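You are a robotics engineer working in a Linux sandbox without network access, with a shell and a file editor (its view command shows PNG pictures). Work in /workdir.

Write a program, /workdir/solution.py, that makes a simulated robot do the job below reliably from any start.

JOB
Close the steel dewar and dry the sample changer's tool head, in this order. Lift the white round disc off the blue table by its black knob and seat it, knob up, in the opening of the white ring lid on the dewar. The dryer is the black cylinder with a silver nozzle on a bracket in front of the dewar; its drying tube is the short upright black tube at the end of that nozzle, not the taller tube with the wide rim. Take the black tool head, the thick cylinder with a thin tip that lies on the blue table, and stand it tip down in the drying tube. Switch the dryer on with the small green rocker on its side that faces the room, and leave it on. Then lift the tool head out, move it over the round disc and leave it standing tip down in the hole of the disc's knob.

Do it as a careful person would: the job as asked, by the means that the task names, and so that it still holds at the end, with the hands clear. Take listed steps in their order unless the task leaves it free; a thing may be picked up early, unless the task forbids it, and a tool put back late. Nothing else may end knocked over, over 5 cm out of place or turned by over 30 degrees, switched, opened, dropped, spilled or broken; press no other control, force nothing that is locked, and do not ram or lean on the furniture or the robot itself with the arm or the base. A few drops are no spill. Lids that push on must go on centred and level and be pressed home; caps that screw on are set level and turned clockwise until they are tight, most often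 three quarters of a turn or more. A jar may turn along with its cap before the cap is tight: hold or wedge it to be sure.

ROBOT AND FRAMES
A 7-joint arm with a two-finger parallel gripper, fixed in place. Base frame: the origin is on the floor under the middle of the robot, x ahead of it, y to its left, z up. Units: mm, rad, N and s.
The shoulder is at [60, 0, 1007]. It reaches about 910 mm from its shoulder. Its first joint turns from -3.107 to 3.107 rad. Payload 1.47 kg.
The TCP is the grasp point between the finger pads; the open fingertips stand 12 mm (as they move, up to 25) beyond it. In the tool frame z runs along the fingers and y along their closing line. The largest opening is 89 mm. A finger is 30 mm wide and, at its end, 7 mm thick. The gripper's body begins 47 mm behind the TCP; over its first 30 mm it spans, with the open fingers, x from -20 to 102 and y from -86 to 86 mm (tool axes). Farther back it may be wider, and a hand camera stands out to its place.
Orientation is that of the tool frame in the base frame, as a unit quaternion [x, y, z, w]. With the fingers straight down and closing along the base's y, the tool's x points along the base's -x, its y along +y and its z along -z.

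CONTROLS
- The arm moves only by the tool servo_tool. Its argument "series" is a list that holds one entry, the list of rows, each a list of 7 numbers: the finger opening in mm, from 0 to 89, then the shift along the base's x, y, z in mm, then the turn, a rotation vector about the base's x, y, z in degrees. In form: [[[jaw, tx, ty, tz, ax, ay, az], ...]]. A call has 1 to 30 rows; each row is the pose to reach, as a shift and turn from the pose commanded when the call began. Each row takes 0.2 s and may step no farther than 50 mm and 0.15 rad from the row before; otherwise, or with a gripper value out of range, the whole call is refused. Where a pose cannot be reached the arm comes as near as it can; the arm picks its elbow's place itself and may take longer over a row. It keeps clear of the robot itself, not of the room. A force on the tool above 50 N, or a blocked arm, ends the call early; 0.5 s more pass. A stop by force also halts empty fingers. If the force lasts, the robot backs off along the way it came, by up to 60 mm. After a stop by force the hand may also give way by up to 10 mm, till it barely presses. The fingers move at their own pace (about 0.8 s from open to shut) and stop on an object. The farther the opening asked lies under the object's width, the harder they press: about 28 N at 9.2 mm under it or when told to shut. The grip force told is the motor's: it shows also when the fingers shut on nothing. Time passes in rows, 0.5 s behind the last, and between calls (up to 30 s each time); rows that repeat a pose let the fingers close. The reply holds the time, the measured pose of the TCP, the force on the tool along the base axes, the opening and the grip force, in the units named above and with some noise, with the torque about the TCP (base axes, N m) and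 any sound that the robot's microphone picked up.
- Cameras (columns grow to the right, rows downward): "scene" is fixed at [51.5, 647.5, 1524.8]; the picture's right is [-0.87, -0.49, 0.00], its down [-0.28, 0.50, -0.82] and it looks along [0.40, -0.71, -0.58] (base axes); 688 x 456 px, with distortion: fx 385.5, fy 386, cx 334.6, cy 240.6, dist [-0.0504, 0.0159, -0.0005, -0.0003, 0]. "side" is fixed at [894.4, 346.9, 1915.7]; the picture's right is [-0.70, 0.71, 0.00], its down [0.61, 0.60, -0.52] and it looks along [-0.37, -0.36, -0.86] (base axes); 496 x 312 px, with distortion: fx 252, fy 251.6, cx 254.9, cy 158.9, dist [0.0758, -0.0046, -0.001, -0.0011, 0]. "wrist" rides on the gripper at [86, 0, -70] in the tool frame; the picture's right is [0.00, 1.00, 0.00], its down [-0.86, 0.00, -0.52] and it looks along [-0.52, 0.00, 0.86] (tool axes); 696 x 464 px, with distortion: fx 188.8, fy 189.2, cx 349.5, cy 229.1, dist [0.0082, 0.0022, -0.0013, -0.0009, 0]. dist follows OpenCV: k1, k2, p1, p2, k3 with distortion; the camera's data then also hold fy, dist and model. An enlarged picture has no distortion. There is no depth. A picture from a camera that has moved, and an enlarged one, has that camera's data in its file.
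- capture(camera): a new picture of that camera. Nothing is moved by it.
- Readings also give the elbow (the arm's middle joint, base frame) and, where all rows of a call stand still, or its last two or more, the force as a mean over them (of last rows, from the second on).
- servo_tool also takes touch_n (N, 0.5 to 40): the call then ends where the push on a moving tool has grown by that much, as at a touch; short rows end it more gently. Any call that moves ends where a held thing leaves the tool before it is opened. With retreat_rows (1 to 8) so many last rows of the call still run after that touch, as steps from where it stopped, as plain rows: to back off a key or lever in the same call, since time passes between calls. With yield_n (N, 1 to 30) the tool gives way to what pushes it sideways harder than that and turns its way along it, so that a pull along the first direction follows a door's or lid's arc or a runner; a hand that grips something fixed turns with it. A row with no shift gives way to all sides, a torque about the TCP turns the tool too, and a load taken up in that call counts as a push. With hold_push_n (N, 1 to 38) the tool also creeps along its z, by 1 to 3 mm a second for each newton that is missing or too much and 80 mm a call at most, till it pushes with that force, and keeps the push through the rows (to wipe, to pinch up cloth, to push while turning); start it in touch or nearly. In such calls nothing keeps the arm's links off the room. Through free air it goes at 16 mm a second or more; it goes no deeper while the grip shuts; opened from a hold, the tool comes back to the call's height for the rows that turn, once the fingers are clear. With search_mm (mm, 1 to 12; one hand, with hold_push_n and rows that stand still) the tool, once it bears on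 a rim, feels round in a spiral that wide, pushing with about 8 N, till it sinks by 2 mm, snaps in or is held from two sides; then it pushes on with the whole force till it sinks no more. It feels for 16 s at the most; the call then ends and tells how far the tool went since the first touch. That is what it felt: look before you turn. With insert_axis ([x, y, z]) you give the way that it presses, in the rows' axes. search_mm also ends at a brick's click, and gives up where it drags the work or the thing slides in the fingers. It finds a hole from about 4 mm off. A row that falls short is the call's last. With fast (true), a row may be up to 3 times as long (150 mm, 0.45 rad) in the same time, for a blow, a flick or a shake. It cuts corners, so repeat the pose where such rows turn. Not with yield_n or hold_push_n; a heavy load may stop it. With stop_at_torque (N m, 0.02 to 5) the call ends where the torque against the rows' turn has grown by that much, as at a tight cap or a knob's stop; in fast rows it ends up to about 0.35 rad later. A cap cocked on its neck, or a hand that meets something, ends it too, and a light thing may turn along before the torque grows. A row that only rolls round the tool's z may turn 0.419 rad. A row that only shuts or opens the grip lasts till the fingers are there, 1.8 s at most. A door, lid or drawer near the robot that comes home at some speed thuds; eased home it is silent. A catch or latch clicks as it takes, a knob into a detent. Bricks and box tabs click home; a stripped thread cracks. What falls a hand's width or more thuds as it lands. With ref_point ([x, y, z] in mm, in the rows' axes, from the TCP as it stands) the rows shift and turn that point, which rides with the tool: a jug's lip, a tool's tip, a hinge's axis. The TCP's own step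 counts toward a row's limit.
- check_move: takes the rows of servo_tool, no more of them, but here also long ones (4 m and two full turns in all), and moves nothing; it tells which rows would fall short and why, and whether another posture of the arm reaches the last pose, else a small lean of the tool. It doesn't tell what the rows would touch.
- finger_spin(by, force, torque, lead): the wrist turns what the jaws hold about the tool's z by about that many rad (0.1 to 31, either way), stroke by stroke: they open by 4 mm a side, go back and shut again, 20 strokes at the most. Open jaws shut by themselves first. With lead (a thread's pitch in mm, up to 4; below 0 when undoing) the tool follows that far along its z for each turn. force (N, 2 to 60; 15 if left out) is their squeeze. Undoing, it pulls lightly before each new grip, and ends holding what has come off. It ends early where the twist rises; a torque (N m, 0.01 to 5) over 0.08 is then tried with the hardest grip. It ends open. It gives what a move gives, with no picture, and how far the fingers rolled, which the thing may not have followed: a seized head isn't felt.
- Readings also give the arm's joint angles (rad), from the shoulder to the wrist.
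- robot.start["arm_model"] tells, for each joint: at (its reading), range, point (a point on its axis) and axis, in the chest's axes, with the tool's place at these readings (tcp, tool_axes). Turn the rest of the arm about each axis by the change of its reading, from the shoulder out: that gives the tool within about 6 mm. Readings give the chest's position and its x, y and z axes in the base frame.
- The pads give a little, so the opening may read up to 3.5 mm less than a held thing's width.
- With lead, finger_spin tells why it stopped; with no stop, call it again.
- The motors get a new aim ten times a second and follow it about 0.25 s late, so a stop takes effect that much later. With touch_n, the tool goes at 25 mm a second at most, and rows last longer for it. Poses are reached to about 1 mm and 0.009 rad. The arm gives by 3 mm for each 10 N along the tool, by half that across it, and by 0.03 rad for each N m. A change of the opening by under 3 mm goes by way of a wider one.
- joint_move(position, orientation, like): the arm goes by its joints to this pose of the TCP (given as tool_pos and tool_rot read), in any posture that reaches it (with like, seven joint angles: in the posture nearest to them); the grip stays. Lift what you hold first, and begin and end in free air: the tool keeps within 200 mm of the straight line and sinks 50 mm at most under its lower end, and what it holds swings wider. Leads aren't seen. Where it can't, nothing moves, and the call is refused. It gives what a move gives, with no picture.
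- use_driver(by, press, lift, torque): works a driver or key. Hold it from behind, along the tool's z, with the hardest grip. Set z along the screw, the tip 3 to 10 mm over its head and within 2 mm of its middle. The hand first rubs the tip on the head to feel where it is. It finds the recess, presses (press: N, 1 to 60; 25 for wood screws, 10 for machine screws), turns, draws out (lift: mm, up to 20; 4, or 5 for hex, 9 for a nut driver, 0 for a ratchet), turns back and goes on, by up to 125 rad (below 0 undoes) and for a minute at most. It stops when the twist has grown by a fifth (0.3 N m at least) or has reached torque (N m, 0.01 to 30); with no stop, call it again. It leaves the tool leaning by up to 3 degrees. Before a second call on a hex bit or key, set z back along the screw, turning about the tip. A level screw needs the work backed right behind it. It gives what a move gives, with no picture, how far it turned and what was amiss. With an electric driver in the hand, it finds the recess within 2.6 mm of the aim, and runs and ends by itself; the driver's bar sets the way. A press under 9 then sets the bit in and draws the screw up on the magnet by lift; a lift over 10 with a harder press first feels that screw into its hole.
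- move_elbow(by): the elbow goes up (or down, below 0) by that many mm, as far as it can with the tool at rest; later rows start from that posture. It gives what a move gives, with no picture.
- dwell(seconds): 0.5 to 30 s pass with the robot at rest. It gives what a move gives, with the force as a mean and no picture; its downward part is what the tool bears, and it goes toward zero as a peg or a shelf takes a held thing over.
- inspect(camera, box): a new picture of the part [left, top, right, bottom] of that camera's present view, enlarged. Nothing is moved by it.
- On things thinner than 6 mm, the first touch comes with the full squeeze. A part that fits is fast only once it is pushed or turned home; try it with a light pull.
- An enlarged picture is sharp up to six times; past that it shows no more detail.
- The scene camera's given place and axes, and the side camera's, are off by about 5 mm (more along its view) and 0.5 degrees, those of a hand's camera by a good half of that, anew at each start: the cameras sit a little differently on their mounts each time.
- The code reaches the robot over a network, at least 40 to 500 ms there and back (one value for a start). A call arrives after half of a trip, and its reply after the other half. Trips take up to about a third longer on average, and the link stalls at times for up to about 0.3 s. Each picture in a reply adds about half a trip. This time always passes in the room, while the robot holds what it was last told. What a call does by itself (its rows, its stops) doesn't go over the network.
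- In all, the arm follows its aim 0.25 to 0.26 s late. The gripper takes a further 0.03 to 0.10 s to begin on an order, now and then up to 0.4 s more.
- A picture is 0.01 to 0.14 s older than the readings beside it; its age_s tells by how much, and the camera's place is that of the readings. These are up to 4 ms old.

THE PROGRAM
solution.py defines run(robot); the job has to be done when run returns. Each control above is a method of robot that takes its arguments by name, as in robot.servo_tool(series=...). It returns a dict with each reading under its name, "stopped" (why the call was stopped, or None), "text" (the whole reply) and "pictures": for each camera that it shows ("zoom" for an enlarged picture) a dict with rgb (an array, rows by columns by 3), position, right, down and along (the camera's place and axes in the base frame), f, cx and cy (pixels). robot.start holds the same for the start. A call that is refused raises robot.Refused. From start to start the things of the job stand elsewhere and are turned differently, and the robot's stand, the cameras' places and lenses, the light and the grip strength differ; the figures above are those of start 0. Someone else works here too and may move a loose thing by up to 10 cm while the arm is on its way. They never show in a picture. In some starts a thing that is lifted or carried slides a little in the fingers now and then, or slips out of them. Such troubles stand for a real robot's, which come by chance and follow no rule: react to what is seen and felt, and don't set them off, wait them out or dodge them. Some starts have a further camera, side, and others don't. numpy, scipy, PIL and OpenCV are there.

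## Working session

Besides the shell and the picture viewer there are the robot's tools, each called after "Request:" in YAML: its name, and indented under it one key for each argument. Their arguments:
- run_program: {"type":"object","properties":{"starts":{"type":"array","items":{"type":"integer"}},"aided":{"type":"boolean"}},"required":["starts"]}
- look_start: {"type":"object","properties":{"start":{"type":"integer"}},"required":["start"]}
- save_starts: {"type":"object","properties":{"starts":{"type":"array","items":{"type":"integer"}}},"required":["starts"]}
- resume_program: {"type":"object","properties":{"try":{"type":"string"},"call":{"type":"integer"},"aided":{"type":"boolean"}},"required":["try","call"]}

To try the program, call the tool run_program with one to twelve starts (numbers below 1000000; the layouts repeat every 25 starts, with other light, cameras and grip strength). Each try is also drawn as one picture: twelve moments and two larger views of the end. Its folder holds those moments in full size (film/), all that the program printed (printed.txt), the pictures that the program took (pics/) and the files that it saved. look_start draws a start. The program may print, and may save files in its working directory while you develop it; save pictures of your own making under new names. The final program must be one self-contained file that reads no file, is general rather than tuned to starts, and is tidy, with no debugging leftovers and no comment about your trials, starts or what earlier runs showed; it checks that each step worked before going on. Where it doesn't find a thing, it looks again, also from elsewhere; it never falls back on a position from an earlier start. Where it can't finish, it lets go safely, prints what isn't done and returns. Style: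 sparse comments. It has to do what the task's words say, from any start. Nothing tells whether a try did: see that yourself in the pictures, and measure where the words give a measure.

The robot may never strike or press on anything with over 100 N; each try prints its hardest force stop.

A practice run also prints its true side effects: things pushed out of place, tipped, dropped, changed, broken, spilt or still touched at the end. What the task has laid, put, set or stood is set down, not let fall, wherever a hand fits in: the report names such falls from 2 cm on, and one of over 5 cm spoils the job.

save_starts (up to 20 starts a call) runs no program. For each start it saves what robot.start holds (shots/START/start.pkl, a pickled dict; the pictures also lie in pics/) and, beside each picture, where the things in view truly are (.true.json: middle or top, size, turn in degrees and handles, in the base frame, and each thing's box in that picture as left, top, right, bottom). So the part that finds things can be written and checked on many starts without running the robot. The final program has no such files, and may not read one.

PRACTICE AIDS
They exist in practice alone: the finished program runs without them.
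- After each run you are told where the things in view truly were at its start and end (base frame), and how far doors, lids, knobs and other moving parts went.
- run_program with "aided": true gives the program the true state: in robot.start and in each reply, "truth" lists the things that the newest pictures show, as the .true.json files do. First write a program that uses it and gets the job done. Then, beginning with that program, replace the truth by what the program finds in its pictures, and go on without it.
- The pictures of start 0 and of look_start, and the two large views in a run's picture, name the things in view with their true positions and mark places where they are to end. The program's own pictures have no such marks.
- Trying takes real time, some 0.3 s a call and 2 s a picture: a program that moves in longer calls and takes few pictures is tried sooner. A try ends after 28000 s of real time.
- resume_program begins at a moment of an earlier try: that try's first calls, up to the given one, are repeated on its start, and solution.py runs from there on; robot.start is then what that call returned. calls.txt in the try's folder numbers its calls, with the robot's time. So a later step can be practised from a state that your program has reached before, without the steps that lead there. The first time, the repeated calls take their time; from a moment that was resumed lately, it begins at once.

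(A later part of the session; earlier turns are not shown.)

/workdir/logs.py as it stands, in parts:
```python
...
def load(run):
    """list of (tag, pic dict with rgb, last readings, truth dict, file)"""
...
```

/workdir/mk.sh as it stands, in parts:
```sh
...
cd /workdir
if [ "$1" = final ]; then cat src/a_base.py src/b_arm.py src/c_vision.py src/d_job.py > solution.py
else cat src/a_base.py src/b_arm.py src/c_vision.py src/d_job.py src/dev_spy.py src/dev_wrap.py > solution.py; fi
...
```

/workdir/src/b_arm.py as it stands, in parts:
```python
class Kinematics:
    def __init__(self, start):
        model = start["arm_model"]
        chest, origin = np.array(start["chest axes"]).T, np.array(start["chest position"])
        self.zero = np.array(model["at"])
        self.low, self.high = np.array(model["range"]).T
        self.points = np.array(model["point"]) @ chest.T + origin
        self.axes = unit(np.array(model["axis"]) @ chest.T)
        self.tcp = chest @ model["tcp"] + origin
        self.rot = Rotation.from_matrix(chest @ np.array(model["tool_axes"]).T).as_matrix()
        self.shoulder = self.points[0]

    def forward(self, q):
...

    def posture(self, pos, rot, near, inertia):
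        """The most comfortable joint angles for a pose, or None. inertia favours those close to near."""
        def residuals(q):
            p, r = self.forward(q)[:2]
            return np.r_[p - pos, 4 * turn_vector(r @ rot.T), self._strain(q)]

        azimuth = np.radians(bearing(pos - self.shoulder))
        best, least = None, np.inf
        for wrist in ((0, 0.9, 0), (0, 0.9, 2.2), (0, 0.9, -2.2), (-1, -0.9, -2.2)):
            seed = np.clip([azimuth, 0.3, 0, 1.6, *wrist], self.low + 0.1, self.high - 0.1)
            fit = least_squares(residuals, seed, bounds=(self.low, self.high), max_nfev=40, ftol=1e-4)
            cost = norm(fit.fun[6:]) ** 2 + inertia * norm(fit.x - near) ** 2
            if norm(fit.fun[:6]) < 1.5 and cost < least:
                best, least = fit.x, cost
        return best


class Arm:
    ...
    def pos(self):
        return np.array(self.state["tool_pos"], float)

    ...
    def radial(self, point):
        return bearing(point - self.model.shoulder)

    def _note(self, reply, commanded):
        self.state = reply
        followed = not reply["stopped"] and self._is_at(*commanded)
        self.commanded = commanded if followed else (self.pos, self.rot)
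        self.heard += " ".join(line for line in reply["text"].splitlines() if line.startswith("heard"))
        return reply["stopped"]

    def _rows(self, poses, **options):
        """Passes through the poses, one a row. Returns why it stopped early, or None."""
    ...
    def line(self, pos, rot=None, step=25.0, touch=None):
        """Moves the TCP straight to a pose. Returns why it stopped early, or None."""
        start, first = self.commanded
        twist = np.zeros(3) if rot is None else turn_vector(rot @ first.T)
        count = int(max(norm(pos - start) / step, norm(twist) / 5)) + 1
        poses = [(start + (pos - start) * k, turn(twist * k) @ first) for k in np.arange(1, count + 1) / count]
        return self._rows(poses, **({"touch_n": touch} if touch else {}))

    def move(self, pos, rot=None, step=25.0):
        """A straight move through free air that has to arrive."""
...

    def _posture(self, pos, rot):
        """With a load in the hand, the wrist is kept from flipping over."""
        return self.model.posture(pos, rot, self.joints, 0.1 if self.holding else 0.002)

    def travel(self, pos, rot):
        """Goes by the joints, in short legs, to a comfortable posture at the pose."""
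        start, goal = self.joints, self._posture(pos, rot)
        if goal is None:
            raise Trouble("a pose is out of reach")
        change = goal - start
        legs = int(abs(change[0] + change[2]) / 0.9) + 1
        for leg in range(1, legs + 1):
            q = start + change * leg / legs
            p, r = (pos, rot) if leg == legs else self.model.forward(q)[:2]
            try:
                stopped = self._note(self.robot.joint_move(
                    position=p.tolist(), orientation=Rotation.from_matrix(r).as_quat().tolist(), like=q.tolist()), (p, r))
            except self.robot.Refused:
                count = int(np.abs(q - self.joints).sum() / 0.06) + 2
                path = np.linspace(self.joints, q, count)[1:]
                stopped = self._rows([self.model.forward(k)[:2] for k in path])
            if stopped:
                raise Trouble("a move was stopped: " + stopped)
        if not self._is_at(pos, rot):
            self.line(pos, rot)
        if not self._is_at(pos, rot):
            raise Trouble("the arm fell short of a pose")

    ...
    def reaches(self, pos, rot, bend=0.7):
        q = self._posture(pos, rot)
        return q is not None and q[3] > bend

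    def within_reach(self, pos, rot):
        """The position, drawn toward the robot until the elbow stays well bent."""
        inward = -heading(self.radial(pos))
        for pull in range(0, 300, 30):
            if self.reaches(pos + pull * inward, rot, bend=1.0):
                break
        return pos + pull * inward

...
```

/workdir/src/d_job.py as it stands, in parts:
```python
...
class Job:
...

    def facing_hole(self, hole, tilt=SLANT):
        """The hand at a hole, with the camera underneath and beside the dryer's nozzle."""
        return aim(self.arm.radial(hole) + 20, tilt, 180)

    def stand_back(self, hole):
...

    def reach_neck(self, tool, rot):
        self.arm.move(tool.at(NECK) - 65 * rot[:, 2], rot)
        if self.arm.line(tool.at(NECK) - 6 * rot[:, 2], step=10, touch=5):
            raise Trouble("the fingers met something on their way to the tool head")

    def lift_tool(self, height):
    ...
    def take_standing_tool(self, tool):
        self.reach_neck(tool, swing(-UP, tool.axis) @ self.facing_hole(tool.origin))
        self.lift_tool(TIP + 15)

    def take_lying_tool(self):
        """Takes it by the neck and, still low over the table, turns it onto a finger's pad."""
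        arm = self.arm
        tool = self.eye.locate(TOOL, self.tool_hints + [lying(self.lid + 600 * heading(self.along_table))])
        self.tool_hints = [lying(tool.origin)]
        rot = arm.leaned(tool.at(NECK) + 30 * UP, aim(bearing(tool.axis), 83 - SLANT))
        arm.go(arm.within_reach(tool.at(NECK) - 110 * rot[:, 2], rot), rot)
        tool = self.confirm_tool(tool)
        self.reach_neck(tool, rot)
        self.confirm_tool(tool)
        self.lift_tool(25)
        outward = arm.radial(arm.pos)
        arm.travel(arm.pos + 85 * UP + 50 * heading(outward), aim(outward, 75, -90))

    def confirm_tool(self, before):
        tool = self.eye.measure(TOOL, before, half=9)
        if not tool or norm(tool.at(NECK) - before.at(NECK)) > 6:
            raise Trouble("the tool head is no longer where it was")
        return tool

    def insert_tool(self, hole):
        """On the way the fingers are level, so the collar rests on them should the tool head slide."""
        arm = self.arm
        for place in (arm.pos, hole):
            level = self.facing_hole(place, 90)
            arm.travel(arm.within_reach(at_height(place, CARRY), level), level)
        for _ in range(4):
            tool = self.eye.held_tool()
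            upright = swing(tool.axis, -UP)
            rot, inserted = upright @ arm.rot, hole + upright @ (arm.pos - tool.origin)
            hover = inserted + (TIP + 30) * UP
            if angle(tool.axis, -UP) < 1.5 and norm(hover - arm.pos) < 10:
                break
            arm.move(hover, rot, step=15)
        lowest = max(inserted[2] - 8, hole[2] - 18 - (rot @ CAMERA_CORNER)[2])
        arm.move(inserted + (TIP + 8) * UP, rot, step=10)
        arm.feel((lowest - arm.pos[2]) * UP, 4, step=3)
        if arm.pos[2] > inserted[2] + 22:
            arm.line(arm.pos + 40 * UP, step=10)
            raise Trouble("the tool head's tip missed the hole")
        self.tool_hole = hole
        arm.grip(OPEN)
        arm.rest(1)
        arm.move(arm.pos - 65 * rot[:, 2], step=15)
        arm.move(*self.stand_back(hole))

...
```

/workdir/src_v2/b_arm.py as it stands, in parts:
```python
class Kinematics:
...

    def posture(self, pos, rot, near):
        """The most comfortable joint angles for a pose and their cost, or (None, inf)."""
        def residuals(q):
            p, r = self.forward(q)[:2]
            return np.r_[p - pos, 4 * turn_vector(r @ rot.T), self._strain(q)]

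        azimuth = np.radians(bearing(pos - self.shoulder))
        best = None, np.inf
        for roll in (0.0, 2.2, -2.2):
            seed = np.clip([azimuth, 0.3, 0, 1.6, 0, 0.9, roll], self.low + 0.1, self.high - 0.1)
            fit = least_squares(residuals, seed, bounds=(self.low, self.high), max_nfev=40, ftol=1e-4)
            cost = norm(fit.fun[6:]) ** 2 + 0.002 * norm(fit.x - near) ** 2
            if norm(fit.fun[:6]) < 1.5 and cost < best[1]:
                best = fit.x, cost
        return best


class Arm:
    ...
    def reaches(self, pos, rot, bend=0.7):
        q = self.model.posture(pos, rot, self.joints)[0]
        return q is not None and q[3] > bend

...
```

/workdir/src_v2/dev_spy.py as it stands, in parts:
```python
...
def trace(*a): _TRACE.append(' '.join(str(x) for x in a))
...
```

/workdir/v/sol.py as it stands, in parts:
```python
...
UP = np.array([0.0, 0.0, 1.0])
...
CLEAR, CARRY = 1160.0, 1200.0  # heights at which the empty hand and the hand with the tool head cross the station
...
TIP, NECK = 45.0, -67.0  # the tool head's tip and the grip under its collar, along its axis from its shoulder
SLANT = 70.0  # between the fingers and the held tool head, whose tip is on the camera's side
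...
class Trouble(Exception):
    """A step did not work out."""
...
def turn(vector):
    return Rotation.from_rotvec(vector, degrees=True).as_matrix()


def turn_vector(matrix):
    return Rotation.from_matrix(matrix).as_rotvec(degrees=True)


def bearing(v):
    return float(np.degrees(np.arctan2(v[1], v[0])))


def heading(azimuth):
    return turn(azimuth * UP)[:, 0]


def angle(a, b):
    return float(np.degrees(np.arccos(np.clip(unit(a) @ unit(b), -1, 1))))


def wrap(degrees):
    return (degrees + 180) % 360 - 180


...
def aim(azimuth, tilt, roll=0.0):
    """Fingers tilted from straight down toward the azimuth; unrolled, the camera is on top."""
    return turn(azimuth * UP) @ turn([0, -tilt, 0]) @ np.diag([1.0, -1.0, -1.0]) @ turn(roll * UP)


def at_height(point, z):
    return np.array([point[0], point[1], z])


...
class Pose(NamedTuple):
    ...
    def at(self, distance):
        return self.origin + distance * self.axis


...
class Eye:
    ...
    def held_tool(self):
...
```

```bash
cd /workdir; for f in runs/0[2-4]*/trace.txt; do awk -v r=$f '/^>>/{tag=$2} /REFUSED/{print r, tag, $0; getline; print "     prev", p; print "     next", $0} /^#/{if($0~/q=/)p=$0}' $f; done | sed 's/, / /g; s/F=\[[^]]*\]//; s/runs.//; s/.trace.txt//' | cut -c1-120 | head -70; echo; grep -c "out of reach" runs/0[2-4]*/trace.txt | grep -v ":0"
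```

```text
030_start12 insert_tool #58 joint_move REFUSED it found no way there; nothing moved
     prev #57 joint t=126 p=[714.0 -139.5 1257.4]  o=55.9 q=[-0.41 0.26 0.31 1.19 -0.26 1.02 -1.24]  
     next #59 servo t=132 p=[555.4 -462.1 1256.9]  o=55.9 q=[-0.78 0.32 0.14 1.08 -0.3 1.1 -2.18]  
035_start11 locate-head #28 joint_move REFUSED it found no way there; nothing moved
     prev #26 servo t=60 p=[535.7 430.6 1101.6]  o=55.9 q=[0.33 0.08 0.44 1.89 -0.37 0.46 0.46]  
     next #29 servo t=68 p=[588.4 451.3 1117.6]  o=55.9 q=[0.31 0.3 0.49 1.57 -0.47 0.64 -0.29]  
035_start13 locate-head #27 joint_move REFUSED it found no way there; nothing moved
     prev #25 servo t=60 p=[538.8 378.7 1099.5]  o=55.8 q=[0.2 -0.03 0.47 2.03 -0.18 0.4 0.26]  
     next #28 servo t=68 p=[576.4 408.8 1117.1]  o=55.8 q=[0.22 0.15 0.5 1.75 -0.31 0.57 -0.47]  
035_start22 locate-head #27 joint_move REFUSED it found no way there; nothing moved
     prev #25 servo t=51 p=[39.5 648.4 1099.7]  o=56.0 q=[1.34 0.12 0.31 1.84 -0.5 0.52 0.65]  
     next #28 servo t=59 p=[66.1 702.1 1116.6]  o=56.0 q=[1.28 0.32 0.39 1.52 -0.54 0.69 -0.13]  
035_start24 locate-head #28 joint_move REFUSED it found no way there; nothing moved
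     prev #26 servo t=59 p=[533.3 428.1 1099.2]  o=55.9 q=[0.4 0.07 0.36 1.91 -0.36 0.45 0.46]  
     next #29 servo t=67 p=[587.8 451.2 1115.6]  o=55.9 q=[0.37 0.29 0.42 1.58 -0.45 0.64 -0.31]  
037_start11 locate-head #30 joint_move REFUSED it found no way there; nothing moved
     prev #29 joint t=71 p=[580.7 455.7 900.3]  o=29.3 q=[0.7 0.5 0.01 1.95 -0.04 -0.09 -1.54]  
     next #31 servo t=79 p=[597.9 471.8 944.5]  o=29.3 q=[0.46 0.68 0.35 1.96 0.11 -0.74 -0.91]  
037_start11 locate-head #37 joint_move REFUSED it found no way there; nothing moved
     prev #36 joint t=90 p=[628.9 233.0 1075.0]  o=29.3 q=[0.38 0.32 0.01 2.35 -0.0 -1.09 -0.0]  
     next #38 servo t=98 p=[632.5 522.5 1074.8]  o=29.3 q=[0.64 0.74 0.15 1.64 0.02 -0.8 -0.12]  
037_start11 locate-head #41 joint_move REFUSED it found no way there; nothing moved
     prev #40 joint t=102 p=[629.3 231.2 1075.3]  o=29.3 q=[0.35 0.32 0.04 2.35 0.01 -1.1 -0.01]  
     next #42 servo t=109 p=[633.9 512.1 1076.6]  o=29.3 q=[0.62 0.72 0.17 1.67 0.04 -0.82 -0.13]  
037_start11 locate-head #46 joint_move REFUSED it found no way there; nothing moved
     prev #45 joint t=114 p=[628.6 231.6 1075.2]  o=29.3 q=[0.38 0.32 0.01 2.35 0.0 -1.1 0.0]  
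     next #47 servo t=121 p=[632.0 522.4 1076.2]  o=29.3 q=[0.65 0.73 0.15 1.64 0.04 -0.8 -0.12]  
037_start11 locate-head #50 joint_move REFUSED it found no way there; nothing moved
     prev #49 joint t=125 p=[628.9 231.4 1075.2]  o=29.3 q=[0.36 0.32 0.03 2.35 0.0 -1.09 -0.02]  
     next #51 servo t=133 p=[635.0 512.1 1075.0]  o=29.3 q=[0.61 0.72 0.17 1.67 0.01 -0.82 -0.12]  
037_start11 locate-head #55 joint_move REFUSED it found no way there; nothing moved
     prev #54 joint t=138 p=[629.1 232.5 1075.5]  o=29.3 q=[0.38 0.32 0.01 2.35 0.0 -1.1 -0.01]  
     next #56 servo t=146 p=[632.5 521.9 1077.1]  o=29.3 q=[0.65 0.73 0.15 1.65 0.03 -0.79 -0.12]  
037_start11 locate-head #59 joint_move REFUSED it found no way there; nothing moved
     prev #58 joint t=150 p=[629.5 232.3 1075.3]  o=29.3 q=[0.36 0.32 0.03 2.34 -0.0 -1.1 -0.01]  
     next #60 servo t=159 p=[634.7 515.0 1075.3]  o=29.3 q=[0.62 0.72 0.17 1.66 0.03 -0.81 -0.13]  
037_start11 locate-head #65 joint_move REFUSED it found no way there; nothing moved
     prev #64 joint t=167 p=[628.9 532.1 1074.8]  o=29.3 q=[1.42 1.25 -1.4 1.58 -0.19 -0.86 1.36]  
     next #66 servo t=174 p=[715.1 343.0 1018.7]  o=29.3 q=[1.24 1.25 -1.35 1.8 -0.16 -0.98 1.4]  
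037_start11 locate-head #70 joint_move REFUSED it found no way there; nothing moved
     prev #69 servo t=191 p=[629.0 231.9 1076.3]  o=29.3 q=[1.46 1.18 -1.58 2.31 -0.21 -1.21 1.31]  
     next #71 servo t=198 p=[664.8 302.9 942.0]  o=29.3 q=[1.35 1.35 -1.36 2.06 -0.16 -1.11 1.3]  
037_start11 locate-head #77 joint_move REFUSED it found no way there; nothing moved
     prev #76 joint t=220 p=[630.0 530.7 1075.2]  o=29.3 q=[1.42 1.25 -1.4 1.58 -0.19 -0.86 1.35]  
     next #78 servo t=229 p=[714.3 344.0 1017.7]  o=29.3 q=[1.24 1.25 -1.34 1.8 -0.16 -0.98 1.39]  
037_start11 locate-head #82 joint_move REFUSED it found no way there; nothing moved
     prev #81 servo t=245 p=[629.2 232.3 1075.5]  o=29.3 q=[1.46 1.18 -1.58 2.31 -0.2 -1.21 1.3]  
     next #83 servo t=253 p=[665.1 304.1 943.1]  o=29.3 q=[1.36 1.34 -1.35 2.06 -0.16 -1.1 1.3]  
037_start11 locate-head #89 joint_move REFUSED it found no way there; nothing moved
     prev #88 joint t=275 p=[629.6 530.3 1075.3]  o=29.3 q=[1.43 1.24 -1.4 1.59 -0.19 -0.86 1.36]  
     next #90 servo t=283 p=[714.7 342.6 1016.8]  o=29.3 q=[1.24 1.25 -1.34 1.8 -0.17 -0.98 1.4]  
037_start11 locate-head #99 joint_move REFUSED it found no way there; nothing moved
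     prev #98 joint t=314 p=[628.6 231.3 1075.0]  o=29.3 q=[0.39 0.32 0.0 2.35 0.0 -1.1 -0.0]  
     next #100 servo t=322 p=[631.7 522.5 1075.3]  o=29.3 q=[0.65 0.73 0.14 1.65 0.02 -0.8 -0.11]  
037_start11 locate-head #104 joint_move REFUSED it found no way there; nothing moved
     prev #103 joint t=326 p=[628.8 231.4 1074.9]  o=29.3 q=[0.36 0.32 0.03 2.35 0.0 -1.1 -0.01]  
     next #105 servo t=334 p=[634.7 513.6 1074.6]  o=29.3 q=[0.63 0.72 0.16 1.67 0.03 -0.81 -0.12]  
037_start11 locate-head #108 joint_move REFUSED it found no way there; nothing moved
     prev #107 joint t=338 p=[628.6 231.8 1074.8]  o=29.3 q=[0.34 0.32 0.05 2.35 -0.0 -1.1 -0.02]  
     next #109 servo t=346 p=[637.9 503.5 1075.2]  o=29.3 q=[0.63 0.71 0.13 1.69 0.02 -0.82 -0.1]  
037_start12 locate-head #33 joint_move REFUSED it found no way there; nothing moved
     prev #30 servo t=72 p=[629.0 407.4 1074.4]  o=29.3 q=[1.51 1.19 -1.47 1.97 -0.18 -1.04 1.31]  
     next #34 servo t=80 p=[695.9 257.2 972.9]  o=29.3 q=[1.25 1.28 -1.35 2.03 -0.16 -1.09 1.36]  
037_start12 locate-head #40 joint_move REFUSED it found no way there; nothing moved
     prev #39 joint t=100 p=[679.1 182.4 1074.6]  o=29.3 q=[0.29 0.39 -0.0 2.23 0.0 -1.05 0.0]  
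     next #41 servo t=108 p=[679.2 482.2 1074.2]  o=29.3 q=[0.57 0.76 0.14 1.59 0.02 -0.78 -0.11]  
037_start12 locate-head #44 joint_move REFUSED it found no way there; nothing moved
     prev #43 joint t=111 p=[678.6 182.6 1074.7]  o=29.3 q=[0.27 0.39 0.02 2.23 0.0 -1.05 -0.01]  
     next #45 servo t=118 p=[679.6 483.0 1073.7]  o=29.3 q=[0.57 0.76 0.15 1.59 0.04 -0.78 -0.13]  
037_start12 locate-head #49 joint_move REFUSED it found no way there; nothing moved

runs/023_start12/trace.txt:3
runs/028_start10/trace.txt:3
runs/041_start3/trace.txt:1
```

```bash
cd /workdir; mkdir -p src_v3; cp src/[abcd]_*.py src_v3/; python3 - <<'E'
import re
def sub(f,a,b):
    s=open(f).read(); assert s.count(a)==1,(f,a,s.count(a)); open(f,'w').write(s.replace(a,b))
B='src/b_arm.py'; D='src/d_job.py'
sub(B,'''        self.low, self.high = np.array(model["range"]).T
''','''        self.low, self.high = np.array(model["range"]).T
        self.low[5] = -0.1  # the wrist bends one way only, so it never has to flip over
''')
sub(B,'''    def posture(self, pos, rot, near, inertia):
        """The most comfortable joint angles for a pose, or None. inertia favours those close to near."""
''','''    def posture(self, pos, rot, near):
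        """The most comfortable joint angles for a pose, or None."""
''')
sub(B,'''((0, 0.9, 0), (0, 0.9, 2.2), (0, 0.9, -2.2), (-1, -0.9, -2.2))''','''((0, 0.9, 0), (0, 0.9, 2.2), (0, 0.9, -2.2), (2, 0.6, 0))''')
sub(B,'''+ inertia * norm''','''+ 0.002 * norm''')
sub(B,'''    def _posture(self, pos, rot):
        """With a load in the hand, the wrist is kept from flipping over."""
        return self.model.posture(pos, rot, self.joints, 0.1 if self.holding else 0.002)

''','')
sub(B,'''start, goal = self.joints, self._posture(pos, rot)''','''start, goal = self.joints, self.model.posture(pos, rot, self.joints)''')
sub(B,'''q = self._posture(pos, rot)''','''q = self.model.posture(pos, rot, self.joints)''')
sub(B,'''            p, r = (pos, rot) if leg == legs else self.model.forward(q)[:2]
            try:
                stopped = self._note(self.robot.joint_move(
                    position=p.tolist(), orientation=Rotation.from_matrix(r).as_quat().tolist(), like=q.tolist()), (p, r))
            except self.robot.Refused:
                count = int(np.abs(q - self.joints).sum() / 0.06) + 2
                path = np.linspace(self.joints, q, count)[1:]
                stopped = self._rows([self.model.forward(k)[:2] for k in path])
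            if stopped:
''','''            stopped = self._leg(q, *((pos, rot) if leg == legs else self.model.forward(q)[:2]))
            if stopped:
''')
sub(B,'''    def travel(self, pos, rot):''','''    def _leg(self, q, pos, rot):
        quaternion = Rotation.from_matrix(rot).as_quat()
        try:
            reply = self.robot.joint_move(position=pos.tolist(), orientation=quaternion.tolist(), like=q.tolist())
        except self.robot.Refused:
            count = int(np.abs(q - self.joints).sum() / 0.06) + 2
            poses = [self.model.forward(k)[:2] for k in np.linspace(self.joints, q, count)[1:]]
            if min(p[2] for p, _ in poses) < min(self.pos[2], pos[2]) - 50:
                raise Trouble("there is no clear way to a pose") from None
            return self._rows(poses)
        return self._note(reply, (pos, rot))

    def travel(self, pos, rot):''')
sub(D,'''    def facing_hole(self, hole, tilt=SLANT):
        """The hand at a hole, with the camera underneath and beside the dryer's nozzle."""
        return aim(self.arm.radial(hole) + 20, tilt, 180)
''','''    def facing_hole(self, hole, tilt=SLANT, roll=180):
        """The hand at a hole, with the camera underneath and beside the dryer's nozzle."""
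        return aim(self.arm.radial(hole) + 20, tilt, roll)
''')
sub(D,'''    def reach_neck(self, tool, rot):
        self.arm.move(tool.at(NECK) - 65 * rot[:, 2], rot)
        if self.arm.line(tool.at(NECK) - 6 * rot[:, 2], step=10, touch=5):
''','''    def reach_neck(self, tool, rot, short):
        self.arm.move(tool.at(NECK) - 65 * rot[:, 2], rot)
        if self.arm.line(tool.at(NECK) - short * rot[:, 2], step=10, touch=5):
''')
sub(D,'''@ self.facing_hole(tool.origin))
''','''@ self.facing_hole(tool.origin), 0)
''')
sub(D,'''        """Takes it by the neck and, still low over the table, turns it onto a finger's pad."""
''','')
sub(D,'''        self.reach_neck(tool, rot)
        self.confirm_tool(tool)
        self.lift_tool(25)
        outward = arm.radial(arm.pos)
        arm.travel(arm.pos + 85 * UP + 50 * heading(outward), aim(outward, 75, -90))
''','''        self.reach_neck(tool, rot, 6)
        self.confirm_tool(tool)
        self.lift_tool(8)
        self.roll_tool(tool)

    def roll_tool(self, tool):
        """Low over the table and away from its edge, rolls the hand until the tool head lies on a finger."""
        arm = self.arm
        spot = at_height(self.lid + 615 * heading(bearing(self.lid - self.tube) + 31), arm.pos[2])
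        yaw = wrap(arm.radial(spot) - 10 - bearing(tool.axis))
        first = turn(yaw * UP) @ arm.rot
        twist = turn_vector(aim(arm.radial(spot) + 45, 90, 90) @ first.T)
        for share, height in ((0.2, 6 + abs(yaw) / 3), (0.55, 32), (1, 100)):
            arm.move(spot + height * UP, turn(share * twist) @ first, step=15)
''')
s=open(D).read()
a=s.index('    def insert_tool'); b=s.index('        lowest = max(')
s=s[:a]+'''    def insert_tool(self, hole):
        """On the way the tool head lies level on a finger, where it stays should the grip give."""
        arm = self.arm
        for place in (arm.pos, hole):
            rot = self.facing_hole(place, 90, 90)
            arm.travel(arm.within_reach(at_height(place, CARRY), rot), rot)
        for _ in range(4):
            tool = self.eye.held_tool()
            rot = self.facing_hole(hole, min(angle(tool.axis, arm.rot[:, 2]), 90))
            inserted = hole - 30 * UP + rot @ arm.rot.T @ (arm.pos - tool.at(30))
            hover = inserted + (TIP + 30) * UP
            if arm.is_at(hover, rot):
                break
            arm.move(hover, rot, step=15)
'''+s[b:]
open(D,'w').write(s)
s=open(B).read().replace('_is_at','is_at'); open(B,'w').write(s)
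E
sed -i 's/'"'"'insert_tool'"'"', '"'"'switch_on'"'"'/'"'"'roll_tool'"'"', '"'"'insert_tool'"'"', '"'"'switch_on'"'"'/' src/dev_wrap.py; sh mk.sh dev
cat > rep.py <<'E'
import sys,glob,re,pickle,numpy as np
from scipy.spatial.transform import Rotation as R
for run in sorted(sum([glob.glob('runs/'+a+'*') for a in sys.argv[1:]],[])):
    try: T=open(run+'/trace.txt').read()
    except FileNotFoundError: print(run,'no trace'); continue
    L=pickle.load(open(run+'/log.pkl','rb'))
    out=[]
    for e in L:
        if e['tag']=='held_tool' and e['call']=='inspect':
            t={t['name']:t for t in e['out'].get('truth',[])}.get('tool head')
            if t:
                p=np.array(e['last']['tool_pos']);r=R.from_quat(e['last']['tool_rot']).as_matrix()
                c=(np.array(t['centre'])-p)@r; out.append('(%.0f,%.0f)'%(c[0],c[2]))
    q=lambda n: ' '.join(re.findall(r'BEST %s q=(\S+)'%n,T))
    print(run[5:],'ref',T.count('REFUSED'),'oor',T.count('out of reach'),'held',q('held_tool'),'stand',q('standing_tool'),'meas min',min(re.findall(r'BEST measure q=(\S+)',T),default=None),*out)
    for l in re.findall(r'^!!.*',T,re.M): print('     ',l[:150])
E
```

```text
938 solution.py
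```

Request:
run_program:
  starts: [3,4,19,10]
  aided: true

```text
start 3: the program ran to its end; ended at 350 s after 155 calls; force stops 0; side effects: none; picture: runs/042_start3/film.png
truly, at the start (base frame, mm): round disc middle [284.0, 557.0, 815.0], turned -121.0 degrees; ring lid seat top [493.0, 326.0, 1008.0], turned -45.0 degrees; tool head middle [21.0, 760.0, 825.0], turned -45.0 degrees; drying tube top [593.0, -119.0, 882.0], turned -45.0 degrees; dryer switch middle [456.0, -36.0, 863.0], turned to 12.0 degrees (shut 12.0, open -12.0); disc port top [284.0, 557.0, 786.0], turned -121.0 degrees; ring lid middle [493.0, 326.0, 1005.0], turned -45.0 degrees
truly, at the end (base frame, mm): round disc middle [493.0, 327.0, 1023.0], turned -121.0 degrees; ring lid seat top [493.0, 326.0, 1008.0], turned -45.0 degrees; tool head middle [493.0, 322.0, 1086.0], turned 67.0 degrees; drying tube top [593.0, -119.0, 882.0], turned -45.0 degrees; dryer switch middle [456.0, -36.0, 863.0], turned to -12.0 degrees (shut 12.0, open -12.0); disc port top [493.0, 327.0, 994.0], turned -121.0 degrees; ring lid middle [493.0, 326.0, 1005.0], turned -45.0 degrees; yellow cable tag middle [374.0, 448.0, 825.0], turned to 0.0 degrees (shut -70.0, open 70.0)
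truly, parts that move: dryer switch turns from 12 (shut) to -12 (open) degrees: 12 at the start, -12 to 12 on the way, -12 at the end; yellow cable tag turns from -70 (shut) to 70 (open) degrees: 0 at the start, 0 to 0 on the way, 0 at the end; right mirror knob turns from -150 (shut) to 150 (open) degrees: 40 at the start, 40 to 40 on the way, 40 at the end; left mirror knob turns from -150 (shut) to 150 (open) degrees: 0 at the start, 0 to 0 on the way, 0 at the end; cream cable tag turns from -70 (shut) to 70 (open) degrees: -0 at the start, -0 to -0 on the way, -0 at the end; goniometer turntable turns from -16 (shut) to 16 (open) degrees: 0 at the start, 0 to 0 on the way, 0 at the end; red stop button slides from 0 (shut) to 5 (open) mm: 0 at the start, 0 to 0 on the way, 0 at the end; scan button slides from 0 (shut) to 3 (open) mm: -0 at the start, -0 to -0 on the way, -0 at the end
stand tool in tube: the tool head did not come up with the hand
stand tool in tube: the tool head did not come up with the hand
stand tool in tube: a move was stopped: stopped in row 7: the arm was blocked (forearm on something outside); the commanded pose is now the measured one
The dewar is closed, the dryer is on and the tool head stands in the disc's knob.

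start 4: the program ran to its end; ended at 285 s after 140 calls; force stops 0; side effects: none; picture: runs/042_start4/film.png
truly, at the start (base frame, mm): round disc middle [242.0, 647.0, 815.0], turned -149.0 degrees; ring lid seat top [528.0, 362.0, 1008.0], turned -45.0 degrees; tool head middle [56.0, 795.0, 825.0], turned -45.0 degrees; drying tube top [628.0, -84.0, 882.0], turned -45.0 degrees; disc port top [242.0, 647.0, 786.0], turned -149.0 degrees; ring lid middle [528.0, 362.0, 1005.0], turned -45.0 degrees
truly, at the end (base frame, mm): round disc middle [528.0, 361.0, 1023.0], turned -150.0 degrees; ring lid seat top [528.0, 362.0, 1008.0], turned -45.0 degrees; tool head middle [530.0, 355.0, 1086.0], turned 65.0 degrees; drying tube top [628.0, -84.0, 882.0], turned -45.0 degrees; disc port top [528.0, 361.0, 994.0], turned -150.0 degrees; ring lid middle [528.0, 362.0, 1005.0], turned -45.0 degrees; blue sample puck middle [600.0, 340.0, 862.0], turned -45.0 degrees
truly, parts that move: dryer switch turns from 12 (shut) to -12 (open) degrees: 12 at the start, -12 to 12 on the way, -12 at the end; left mirror knob turns from -150 (shut) to 150 (open) degrees: 0 at the start, 0 to 0 on the way, 0 at the end; right mirror knob turns from -150 (shut) to 150 (open) degrees: 40 at the start, 40 to 40 on the way, 40 at the end; cream cable tag turns from -70 (shut) to 70 (open) degrees: -0 at the start, -0 to -0 on the way, -0 at the end; yellow cable tag turns from -70 (shut) to 70 (open) degrees: 0 at the start, 0 to 0 on the way, 0 at the end; goniometer turntable turns from -16 (shut) to 16 (open) degrees: 0 at the start, 0 to 0 on the way, 0 at the end; red stop button slides from 0 (shut) to 5 (open) mm: 0 at the start, 0 to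 0 on the way, 0 at the end; scan button slides from 0 (shut) to 3 (open) mm: -0 at the start, -0 to -0 on the way, -0 at the end
seat disc: a move was stopped: stopped in row 8: the held thing left the tool; the commanded pose is now the measured one
stand tool in tube: a move was stopped: stopped in row 8: the arm was blocked (forearm on something outside); the commanded pose is now the measured one
The dewar is closed, the dryer is on and the tool head stands in the disc's knob.

start 19: the program ran to its end; ended at 239 s after 118 calls; force stops 0; side effects: none; picture: runs/042_start19/film.png
truly, at the start (base frame, mm): round disc middle [451.0, 119.0, 815.0], turned 174.0 degrees; ring lid seat top [429.0, -268.0, 1008.0], turned -90.0 degrees; tool head middle [402.0, 372.0, 825.0], turned -90.0 degrees; drying tube top [185.0, -654.0, 882.0], turned -90.0 degrees; dryer switch middle [147.0, -498.0, 863.0], turned to 12.0 degrees (shut 12.0, open -12.0); disc port top [451.0, 119.0, 786.0], turned 174.0 degrees; ring lid middle [429.0, -268.0, 1005.0], turned -90.0 degrees; green sample puck middle [495.0, -228.0, 862.0], turned -90.0 degrees; blue sample puck middle [465.0, -334.0, 862.0], turned -90.0 degrees; yellow cable tag middle [431.0, -98.0, 825.0], turned to 0.0 degrees (shut -70.0, open 70.0); small spot lamp middle [648.0, -66.0, 943.0], turned -90.0 degrees
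truly, at the end (base frame, mm): round disc middle [429.0, -268.0, 1023.0], turned 174.0 degrees; ring lid seat top [429.0, -268.0, 1008.0], turned -90.0 degrees; tool head middle [426.0, -268.0, 1086.0], turned -5.0 degrees; drying tube top [185.0, -654.0, 882.0], turned -90.0 degrees; disc port top [429.0, -268.0, 994.0], turned 174.0 degrees; ring lid middle [429.0, -268.0, 1005.0], turned -90.0 degrees; blue sample puck middle [465.0, -334.0, 862.0], turned -90.0 degrees; yellow cable tag middle [431.0, -98.0, 825.0], turned to 0.0 degrees (shut -70.0, open 70.0); small spot lamp middle [648.0, -66.0, 943.0], turned -90.0 degrees
truly, parts that move: dryer switch turns from 12 (shut) to -12 (open) degrees: 12 at the start, -12 to 12 on the way, -12 at the end; yellow cable tag turns from -70 (shut) to 70 (open) degrees: 0 at the start, 0 to 0 on the way, 0 at the end; right mirror knob turns from -150 (shut) to 150 (open) degrees: 40 at the start, 40 to 40 on the way, 40 at the end; left mirror knob turns from -150 (shut) to 150 (open) degrees: 0 at the start, 0 to 0 on the way, 0 at the end; cream cable tag turns from -70 (shut) to 70 (open) degrees: -0 at the start, -0 to -0 on the way, -0 at the end; goniometer turntable turns from -16 (shut) to 16 (open) degrees: 0 at the start, 0 to 0 on the way, 0 at the end; red stop button slides from 0 (shut) to 5 (open) mm: 0 at the start, 0 to 0 on the way, 0 at the end; scan button slides from 0 (shut) to 3 (open) mm: -0 at the start, -0 to -0 on the way, -0 at the end
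The dewar is closed, the dryer is on and the tool head stands in the disc's knob.

start 10: the program ran to its end; ended at 253 s after 116 calls; force stops 0; side effects: none; picture: runs/042_start10/film.png
truly, at the start (base frame, mm): round disc middle [679.0, 184.0, 815.0], turned 111.0 degrees; ring lid seat top [679.0, -168.0, 1008.0], turned -90.0 degrees; tool head middle [652.0, 472.0, 825.0], turned -90.0 degrees; drying tube top [435.0, -553.0, 882.0], turned -90.0 degrees; dryer switch middle [397.0, -397.0, 863.0], turned to 12.0 degrees (shut 12.0, open -12.0); disc port top [679.0, 184.0, 786.0], turned 111.0 degrees
truly, at the end (base frame, mm): round disc middle [682.0, -167.0, 1023.0], turned 112.0 degrees; ring lid seat top [681.0, -168.0, 1008.0], turned -90.0 degrees; tool head middle [679.0, -169.0, 1086.0], turned 18.0 degrees; drying tube top [435.0, -553.0, 882.0], turned -90.0 degrees; dryer switch middle [397.0, -397.0, 863.0], turned to -12.0 degrees (shut 12.0, open -12.0); disc port top [682.0, -167.0, 994.0], turned 112.0 degrees; ring lid middle [681.0, -168.0, 1005.0], turned -90.0 degrees; blue sample puck middle [715.0, -234.0, 862.0], turned -90.0 degrees
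truly, parts that move: dryer switch turns from 12 (shut) to -12 (open) degrees: 12 at the start, -12 to 12 on the way, -12 at the end; cream cable tag turns from -70 (shut) to 70 (open) degrees: -0 at the start, -0 to -0 on the way, -0 at the end; yellow cable tag turns from -70 (shut) to 70 (open) degrees: 0 at the start, 0 to 0 on the way, 0 at the end; right mirror knob turns from -150 (shut) to 150 (open) degrees: 40 at the start, 40 to 40 on the way, 40 at the end; left mirror knob turns from -150 (shut) to 150 (open) degrees: 0 at the start, 0 to 0 on the way, 0 at the end; goniometer turntable turns from -16 (shut) to 16 (open) degrees: 0 at the start, 0 to 0 on the way, 0 at the end; red stop button slides from 0 (shut) to 5 (open) mm: 0 at the start, 0 to 0 on the way, 0 at the end; scan button slides from 0 (shut) to 3 (open) mm: -0 at the start, -0 to -0 on the way, -0 at the end
The dewar is closed, the dryer is on and the tool head stands in the disc's knob.
```

```bash
cd /workdir; python3 rep.py 042; for r in 042_start3 042_start4; do echo == $r; awk '/take_lying_tool/{f=1} f{print} /standing_tool q/{if(f)exit}' runs/$r/trace.txt | sed 's/| round disc[^|]*//; s/, / /g' | grep -v -e BEST -e capture -e "^>> loc" | cut -c1-170 | head -70; done
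```

```text
042_start10 ref 0 oor 0 held 0.91 0.98 0.98 0.83 0.90 stand 0.86 0.83 0.77 meas min 0.62 (28,13) (28,12) (27,13) (20,2) (19,3)
042_start19 ref 0 oor 0 held 0.88 0.87 0.92 0.81 0.85 stand 0.88 0.88 0.70 meas min 0.71 (10,22) (10,22) (10,22) (20,4) (20,3)
042_start3 ref 0 oor 0 held 0.90 1.00 0.98 0.75 0.90 stand 0.88 0.86 0.70 meas min 0.69 (24,10) (26,11) (26,10) (20,3) (20,4)
      !! stand_tool after call 58: the tool head did not come up with the hand
      !! stand_tool after call 76: the tool head did not come up with the hand
      !! stand_tool after call 95: a move was stopped: stopped in row 7: the arm was blocked (forearm on something outside); the commanded pose is now the m
042_start4 ref 0 oor 0 held 0.87 0.94 0.98 0.77 0.98 0.93 stand 0.88 0.89 0.72 meas min 0.69 (22,16) (24,17) (24,16) (26,6) (28,4) (28,4)
      !! seat_disc after call 28: a move was stopped: stopped in row 8: the held thing left the tool; the commanded pose is now the measured one
      !! stand_tool after call 78: a move was stopped: stopped in row 8: the arm was blocked (forearm on something outside); the commanded pose is now the m
== 042_start3
>> take_lying_tool
#44 joint t=93 p=[496.4 364.8 1132.0] F=[-0.6 -0.1 -0.4] o=88.6 q=[0.69 -0.12 0.04 1.95 -0.23 0.72 0.39]  
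#45 joint t=94 p=[86.3 675.2 1115.0] F=[0.7 0.5 -0.5] o=88.6 q=[1.52 0.24 0.02 1.57 -0.02 0.72 0.02]  
#47 inspect measure-head | tool head [21.0 760.0 825.0] t83 y-45.0
#48 joint t=108 p=[19.9 596.1 1159.6] F=[-0.3 0.0 -0.3] o=88.6 q=[1.63 0.3 0.05 1.17 -0.09 1.45 0.33]  
#49 servo t=112 p=[9.4 718.2 932.7] F=[-1.0 0.2 -0.4] o=88.6 q=[1.65 0.78 0.02 1.08 -0.09 1.07 0.35]  
#50 inspect measure-head | tool head [21.0 760.0 825.0] t83 y-45.0
#51 servo t=114 p=[12.0 727.4 886.1] F=[0.1 0.4 0.7] o=88.6 q=[1.64 0.85 0.02 1.09 -0.1 0.99 0.36]  
#52 servo t=117 p=[16.9 738.5 829.4] F=[0.1 0.7 -0.1] o=88.6 q=[1.63 0.96 0.02 1.06 -0.11 0.91 0.36]  
#53 inspect measure-head | tool head [21.0 760.0 825.0] t83 y-45.0
#54 servo t=119 p=[17.4 739.1 829.2] F=[-0.8 -1.9 1.6] o=29.3 q=[1.63 0.96 0.02 1.05 -0.11 0.91 0.36]  
#55 servo t=121 p=[18.1 739.1 840.0] F=[1.3 0.1 1.1] o=29.3 q=[1.63 0.95 0.02 1.05 -0.1 0.93 0.35]  
#56 dwell t=122 p=[17.9 738.9 840.0] F=[0.7 1.3 2.2] o=29.3 q=[1.63 0.95 0.02 1.05 -0.11 0.92 0.36]  
#57 servo t=124 p=[17.6 738.6 840.2] F=[0.2 -0.8 -0.2] o=29.3 q=[1.63 0.95 0.02 1.05 -0.11 0.93 0.35] stopped in row 2: the force on the tool changed by as much as was as
#58 servo t=125 p=[17.3 738.7 840.4] F=[0.0 -0.5 -0.2] o=88.8 q=[1.63 0.95 0.03 1.05 -0.11 0.93 0.35]  
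!! stand_tool after call 58: the tool head did not come up with the hand
>> recover
#59 dwell t=127 p=[17.4 738.7 840.4] F=[-0.1 0.2 0.8] o=88.8 q=[1.63 0.95 0.03 1.05 -0.11 0.93 0.35]  
#60 servo t=128 p=[17.3 738.7 840.4] F=[-0.1 0.0 -0.9] o=88.8 q=[1.63 0.95 0.03 1.05 -0.11 0.93 0.35]  
#61 servo t=130 p=[15.3 727.7 889.3] F=[-0.1 -0.1 -0.6] o=88.8 q=[1.63 0.84 0.03 1.09 -0.11 0.99 0.36]  
>> stand_tool
>> take_lying_tool
#62 servo t=136 p=[21.8 608.3 1157.8] F=[-0.3 0.0 -0.1] o=88.8 q=[1.6 0.36 0.08 1.1 -0.1 1.48 0.33]  
#63 joint t=138 p=[34.4 709.9 1115.2] F=[0.6 -0.6 -0.3] o=88.8 q=[1.56 0.38 0.06 1.37 -0.04 0.79 0.02]  
#65 inspect measure-head | tool head [22.0 760.0 825.0] t83 y-45.0
#66 joint t=150 p=[20.0 597.0 1160.5] F=[0.1 0.0 0.0] o=88.8 q=[1.63 0.3 0.05 1.16 -0.09 1.46 0.33]  
#67 servo t=153 p=[11.4 716.2 932.0] F=[-0.6 -0.4 -0.2] o=88.8 q=[1.65 0.76 0.02 1.11 -0.09 1.06 0.35]  
#68 inspect measure-head | tool head [22.0 760.0 825.0] t83 y-45.0
#69 servo t=155 p=[15.6 726.4 887.9] F=[0.6 -0.4 -0.4] o=88.8 q=[1.64 0.84 0.02 1.1 -0.1 0.98 0.35]  
#70 servo t=158 p=[17.3 739.5 829.9] F=[0.3 0.0 -0.2] o=88.8 q=[1.63 0.96 0.02 1.06 -0.1 0.91 0.35]  
#71 inspect measure-head | tool head [22.0 760.0 825.0] t83 y-45.0
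#72 servo t=161 p=[17.4 739.4 830.0] F=[-0.5 1.4 -0.5] o=29.4 q=[1.63 0.96 0.02 1.06 -0.1 0.91 0.35]  
#73 servo t=163 p=[18.0 739.5 840.0] F=[1.3 1.2 5.4] o=29.4 q=[1.63 0.95 0.02 1.05 -0.1 0.92 0.35]  
#74 dwell t=165 p=[17.9 739.5 839.9] F=[0.9 -0.1 4.6] o=29.4 q=[1.63 0.94 0.02 1.06 -0.1 0.92 0.35]  
#75 servo t=166 p=[17.8 739.3 839.9] F=[0.6 -1.7 0.9] o=29.4 q=[1.63 0.94 0.02 1.06 -0.1 0.92 0.35] stopped in row 2: the force on the tool changed by as much as was aske
#76 servo t=169 p=[17.5 739.8 841.7] F=[-0.2 0.1 0.8] o=88.6 q=[1.63 0.95 0.02 1.04 -0.1 0.93 0.35]  
!! stand_tool after call 76: the tool head did not come up with the hand
>> recover
#77 dwell t=170 p=[17.5 739.6 841.1] F=[0.5 -0.4 0.4] o=88.6 q=[1.63 0.95 0.02 1.04 -0.1 0.93 0.35]  
#78 servo t=171 p=[17.4 739.6 841.1] F=[-0.4 -0.1 0.0] o=88.6 q=[1.63 0.95 0.02 1.04 -0.1 0.93 0.35]  
#79 servo t=173 p=[15.4 729.5 890.7] F=[-0.2 0.3 -0.6] o=88.6 q=[1.63 0.85 0.03 1.07 -0.11 1.0 0.35]  
>> stand_tool
>> take_lying_tool
#80 servo t=179 p=[23.1 607.1 1162.6] F=[0.2 -0.1 -0.8] o=88.6 q=[1.61 0.36 0.08 1.08 -0.1 1.49 0.33]  
#81 joint t=182 p=[35.1 708.9 1115.7] F=[-1.2 -0.3 1.2] o=88.6 q=[1.57 0.37 0.05 1.38 -0.03 0.78 0.02]  
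#83 inspect measure-head | tool head [22.0 761.0 825.0] t83 y-45.0
#84 joint t=194 p=[19.3 598.1 1159.6] F=[-0.5 -0.6 -1.1] o=88.6 q=[1.64 0.32 0.04 1.14 -0.08 1.47 0.32]  
#85 servo t=197 p=[13.0 717.8 930.9] F=[0.0 0.4 -0.6] o=88.6 q=[1.65 0.78 0.01 1.08 -0.08 1.07 0.34]  
#86 inspect measure-head | tool head [22.0 761.0 825.0] t83 y-45.0
#87 servo t=199 p=[15.2 728.9 889.4] F=[0.6 0.6 0.3] o=88.6 q=[1.64 0.86 0.01 1.07 -0.09 1.0 0.34]  
#88 servo t=202 p=[18.5 740.2 829.0] F=[1.0 0.7 -0.1] o=88.6 q=[1.64 0.97 0.01 1.03 -0.09 0.92 0.34]  
#89 inspect measure-head | tool head [22.0 761.0 825.0] t83 y-45.0
#90 servo t=205 p=[18.3 740.4 829.5] F=[-0.3 -0.4 -0.1] o=29.3 q=[1.64 0.97 0.01 1.03 -0.09 0.92 0.34]  
#91 servo t=206 p=[18.9 740.5 835.0] F=[1.0 1.3 -5.2] o=29.3 q=[1.64 0.97 0.01 1.03 -0.09 0.93 0.34]  
#92 dwell t=208 p=[18.9 740.7 837.1] F=[0.2 0.0 -5.0] o=29.3 q=[1.64 0.96 0.01 1.03 -0.09 0.94 0.34]  
>> roll_tool
#93 servo t=209 p=[66.8 772.1 845.4] F=[-0.7 -0.3 -3.6] o=29.3 q=[1.4 1.02 0.2 0.99 0.11 0.82 0.12]  
#94 servo t=212 p=[67.3 772.6 868.9] F=[0.6 -0.2 -3.9] o=29.3 q=[1.04 1.01 0.63 1.25 0.52 0.57 -0.21]  
#95 servo t=214 p=[69.9 772.5 907.9] F=[0.5 0.4 -1.6] o=29.3 q=[0.8 1.13 0.96 1.35 0.77 0.5 -0.47] stopped in row 7: the arm was blocked (forearm on something outside); t
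!! stand_tool after call 95: a move was stopped: stopped in row 7: the arm was blocked (forearm on something outside); the commanded pose is now the measured one
>> recover
#96 dwell t=215 p=[69.7 772.4 905.4] F=[0.9 0.4 -4.1] o=29.3 q=[0.8 1.13 0.95 1.35 0.77 0.5 -0.47]  
>> stand_tool
>> insert_tool
#97 joint t=219 p=[68.8 773.0 1199.4] F=[0.5 -0.6 -3.5] o=29.3 q=[1.44 0.43 0.09 1.39 2.08 0.44 -0.59]  
#98 joint t=222 p=[458.0 578.6 1216.9] F=[0.8 0.4 -5.0] o=29.3 q=[0.85 0.17 0.06 1.69 2.12 0.49 -0.63]  
#99 joint t=224 p=[641.5 228.1 1218.3] F=[0.3 0.2 -4.1] o=29.3 q=[0.26 -0.09 0.04 1.99 2.16 0.53 -0.67]  
#100 joint t=226 p=[592.7 -118.3 1200.3] F=[-0.3 0.7 -4.8] o=29.3 q=[-0.32 -0.35 -0.0 2.29 2.2 0.58 -0.72]  
#101 dwell t=228 p=[592.7 -118.2 1200.3] F=[-0.5 -0.1 -3.6] o=29.3 q=[-0.32 -0.35 -0.0 2.29 2.2 0.58 -0.72]  
#102 inspect held_tool | tool head [606.0 -141.0 1201.0] t90 y27.0
== 042_start4
>> take_lying_tool
#63 joint t=129 p=[505.9 389.3 1129.7] F=[-1.1 0.0 0.8] o=89.0 q=[0.7 -0.05 0.06 1.88 -0.23 0.71 0.38]  
#64 joint t=131 p=[101.0 689.5 1114.8] F=[-0.3 -0.1 0.5] o=89.0 q=[1.52 0.3 -0.01 1.5 0.01 0.74 -0.01]  
#66 inspect measure-head | tool head [56.0 795.0 825.0] t83 y-45.0
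#67 joint t=146 p=[49.5 625.4 1160.0] F=[-0.8 0.4 0.6] o=89.0 q=[1.62 0.36 -0.01 1.09 -0.06 1.41 0.27]  
#68 servo t=149 p=[47.4 714.0 931.1] F=[0.0 0.8 -0.7] o=89.0 q=[1.59 0.69 0.02 1.25 -0.09 0.93 0.31]  
#69 inspect measure-head | tool head [56.0 795.0 825.0] t83 y-45.0
#70 servo t=151 p=[48.8 757.6 886.8] F=[0.6 0.2 -1.0] o=89.0 q=[1.59 0.95 0.02 0.94 -0.09 0.99 0.3]  
#71 servo t=155 p=[52.0 774.0 830.2] F=[-0.4 -0.1 -0.3] o=89.0 q=[1.58 1.11 0.02 0.81 -0.09 0.95 0.3]  
#72 inspect measure-head | tool head [56.0 795.0 825.0] t83 y-45.0
#73 servo t=156 p=[52.2 774.1 829.5] F=[-0.1 0.0 1.0] o=29.0 q=[1.58 1.11 0.02 0.81 -0.09 0.95 0.3]  
#74 servo t=158 p=[51.5 774.6 838.3] F=[0.4 0.7 -4.4] o=29.0 q=[1.59 1.1 0.02 0.8 -0.09 0.96 0.3]  
#75 dwell t=159 p=[51.6 774.7 838.4] F=[-0.9 0.2 -4.7] o=29.0 q=[1.59 1.1 0.02 0.8 -0.09 0.96 0.3]  
>> roll_tool
#76 servo t=161 p=[102.8 806.2 844.8] F=[0.4 -0.3 -3.4] o=29.0 q=[1.4 1.25 0.2 0.58 0.09 0.94 0.14]  
#77 servo t=163 p=[103.3 805.6 870.3] F=[-0.6 0.2 -3.9] o=29.0 q=[1.08 1.13 0.6 1.02 0.45 0.62 -0.14]  
#78 servo t=165 p=[99.5 807.7 934.6] F=[1.3 0.2 -5.7] o=29.0 q=[0.85 1.22 0.97 1.14 0.81 0.56 -0.45] stopped in row 8: the arm was blocked (forearm on something outside);
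!! stand_tool after call 78: a move was stopped: stopped in row 8: the arm was blocked (forearm on something outside); the commanded pose is now the measured one
>> recover
#79 dwell t=167 p=[99.4 807.9 936.2] F=[-0.1 0.7 -3.8] o=29.0 q=[0.85 1.22 0.97 1.13 0.81 0.57 -0.46]  
>> stand_tool
>> insert_tool
#80 joint t=170 p=[99.4 808.5 1200.1] F=[-0.3 0.1 -4.5] o=29.0 q=[1.42 0.58 0.11 1.18 1.96 0.39 -0.49]  
#81 joint t=173 p=[598.4 449.4 1220.2] F=[0.1 -0.1 -4.1] o=29.0 q=[0.6 0.16 0.04 1.69 2.08 0.49 -0.6]  
#82 joint t=175 p=[628.5 -84.6 1199.5] F=[0.2 0.2 -4.4] o=29.0 q=[-0.24 -0.25 -0.01 2.2 2.22 0.58 -0.74]  
#83 dwell t=176 p=[629.3 -83.9 1199.4] F=[-0.2 0.7 -3.9] o=29.0 q=[-0.24 -0.25 -0.01 2.2 2.22 0.58 -0.74]  
#84 inspect held_tool | tool head [649.0 -102.0 1200.0] t90 y28.0
#85 servo t=181 p=[608.5 -87.6 1073.6] F=[-0.6 0.3 -4.6] o=29.0 q=[-0.08 -0.2 -0.16 2.34 2.17 0.51 0.77]  
#86 dwell t=183 p=[608.3 -87.8 1074.1] F=[0.6 -0.1 -4.1] o=29.0 q=[-0.08 -0.2 -0.16 2.34 2.17 0.51 0.77]  
#87 inspect held_tool | tool head [619.0 -87.0 1047.0] t3 y23.0
#88 servo t=184 p=[617.0 -85.9 1075.3] F=[0.9 0.6 -4.9] o=29.0 q=[-0.06 -0.17 -0.14 2.28 2.05 0.43 0.9]  
#89 dwell t=185 p=[616.9 -86.0 1075.5] F=[0.0 0.5 -4.1] o=29.0 q=[-0.06 -0.17 -0.14 2.28 2.05 0.43 0.9]  
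#90 inspect held_tool | tool head [625.0 -85.0 1048.0] t1 y23.0
#91 servo t=187 p=[617.3 -86.7 1054.5] F=[-0.9 -0.5 -4.8] o=29.0 q=[-0.07 -0.14 -0.15 2.3 2.12 0.46 0.82]  
#92 servo t=192 p=[618.2 -86.7 1003.0] F=[0.3 0.2 -2.8] o=29.0 q=[-0.09 -0.05 -0.16 2.34 2.27 0.56 0.64] stopped in row 20: the force on the tool changed by as much as wa
#93 servo t=193 p=[618.0 -86.1 1002.8] F=[-0.1 -0.8 0.9] o=88.2 q=[-0.09 -0.05 -0.16 2.34 2.27 0.57 0.63]  
#94 dwell t=195 p=[618.0 -86.1 1002.8] F=[1.3 1.0 -0.4] o=88.2 q=[-0.09 -0.05 -0.16 2.34 2.27 0.57 0.63]  
#95 servo t=197 p=[556.6 -97.9 1021.9] F=[-1.1 -0.2 0.0] o=88.2 q=[-0.11 -0.28 -0.2 2.52 2.13 0.55 0.72]  
#96 servo t=198 p=[554.3 -47.3 1062.0] F=[-0.4 0.3 0.3] o=88.2 q=[-0.03 -0.39 -0.08 2.49 2.08 0.32 0.9]  
#97 inspect standing_tool | tool head [625.0 -85.0 975.0] t0 y23.0
```

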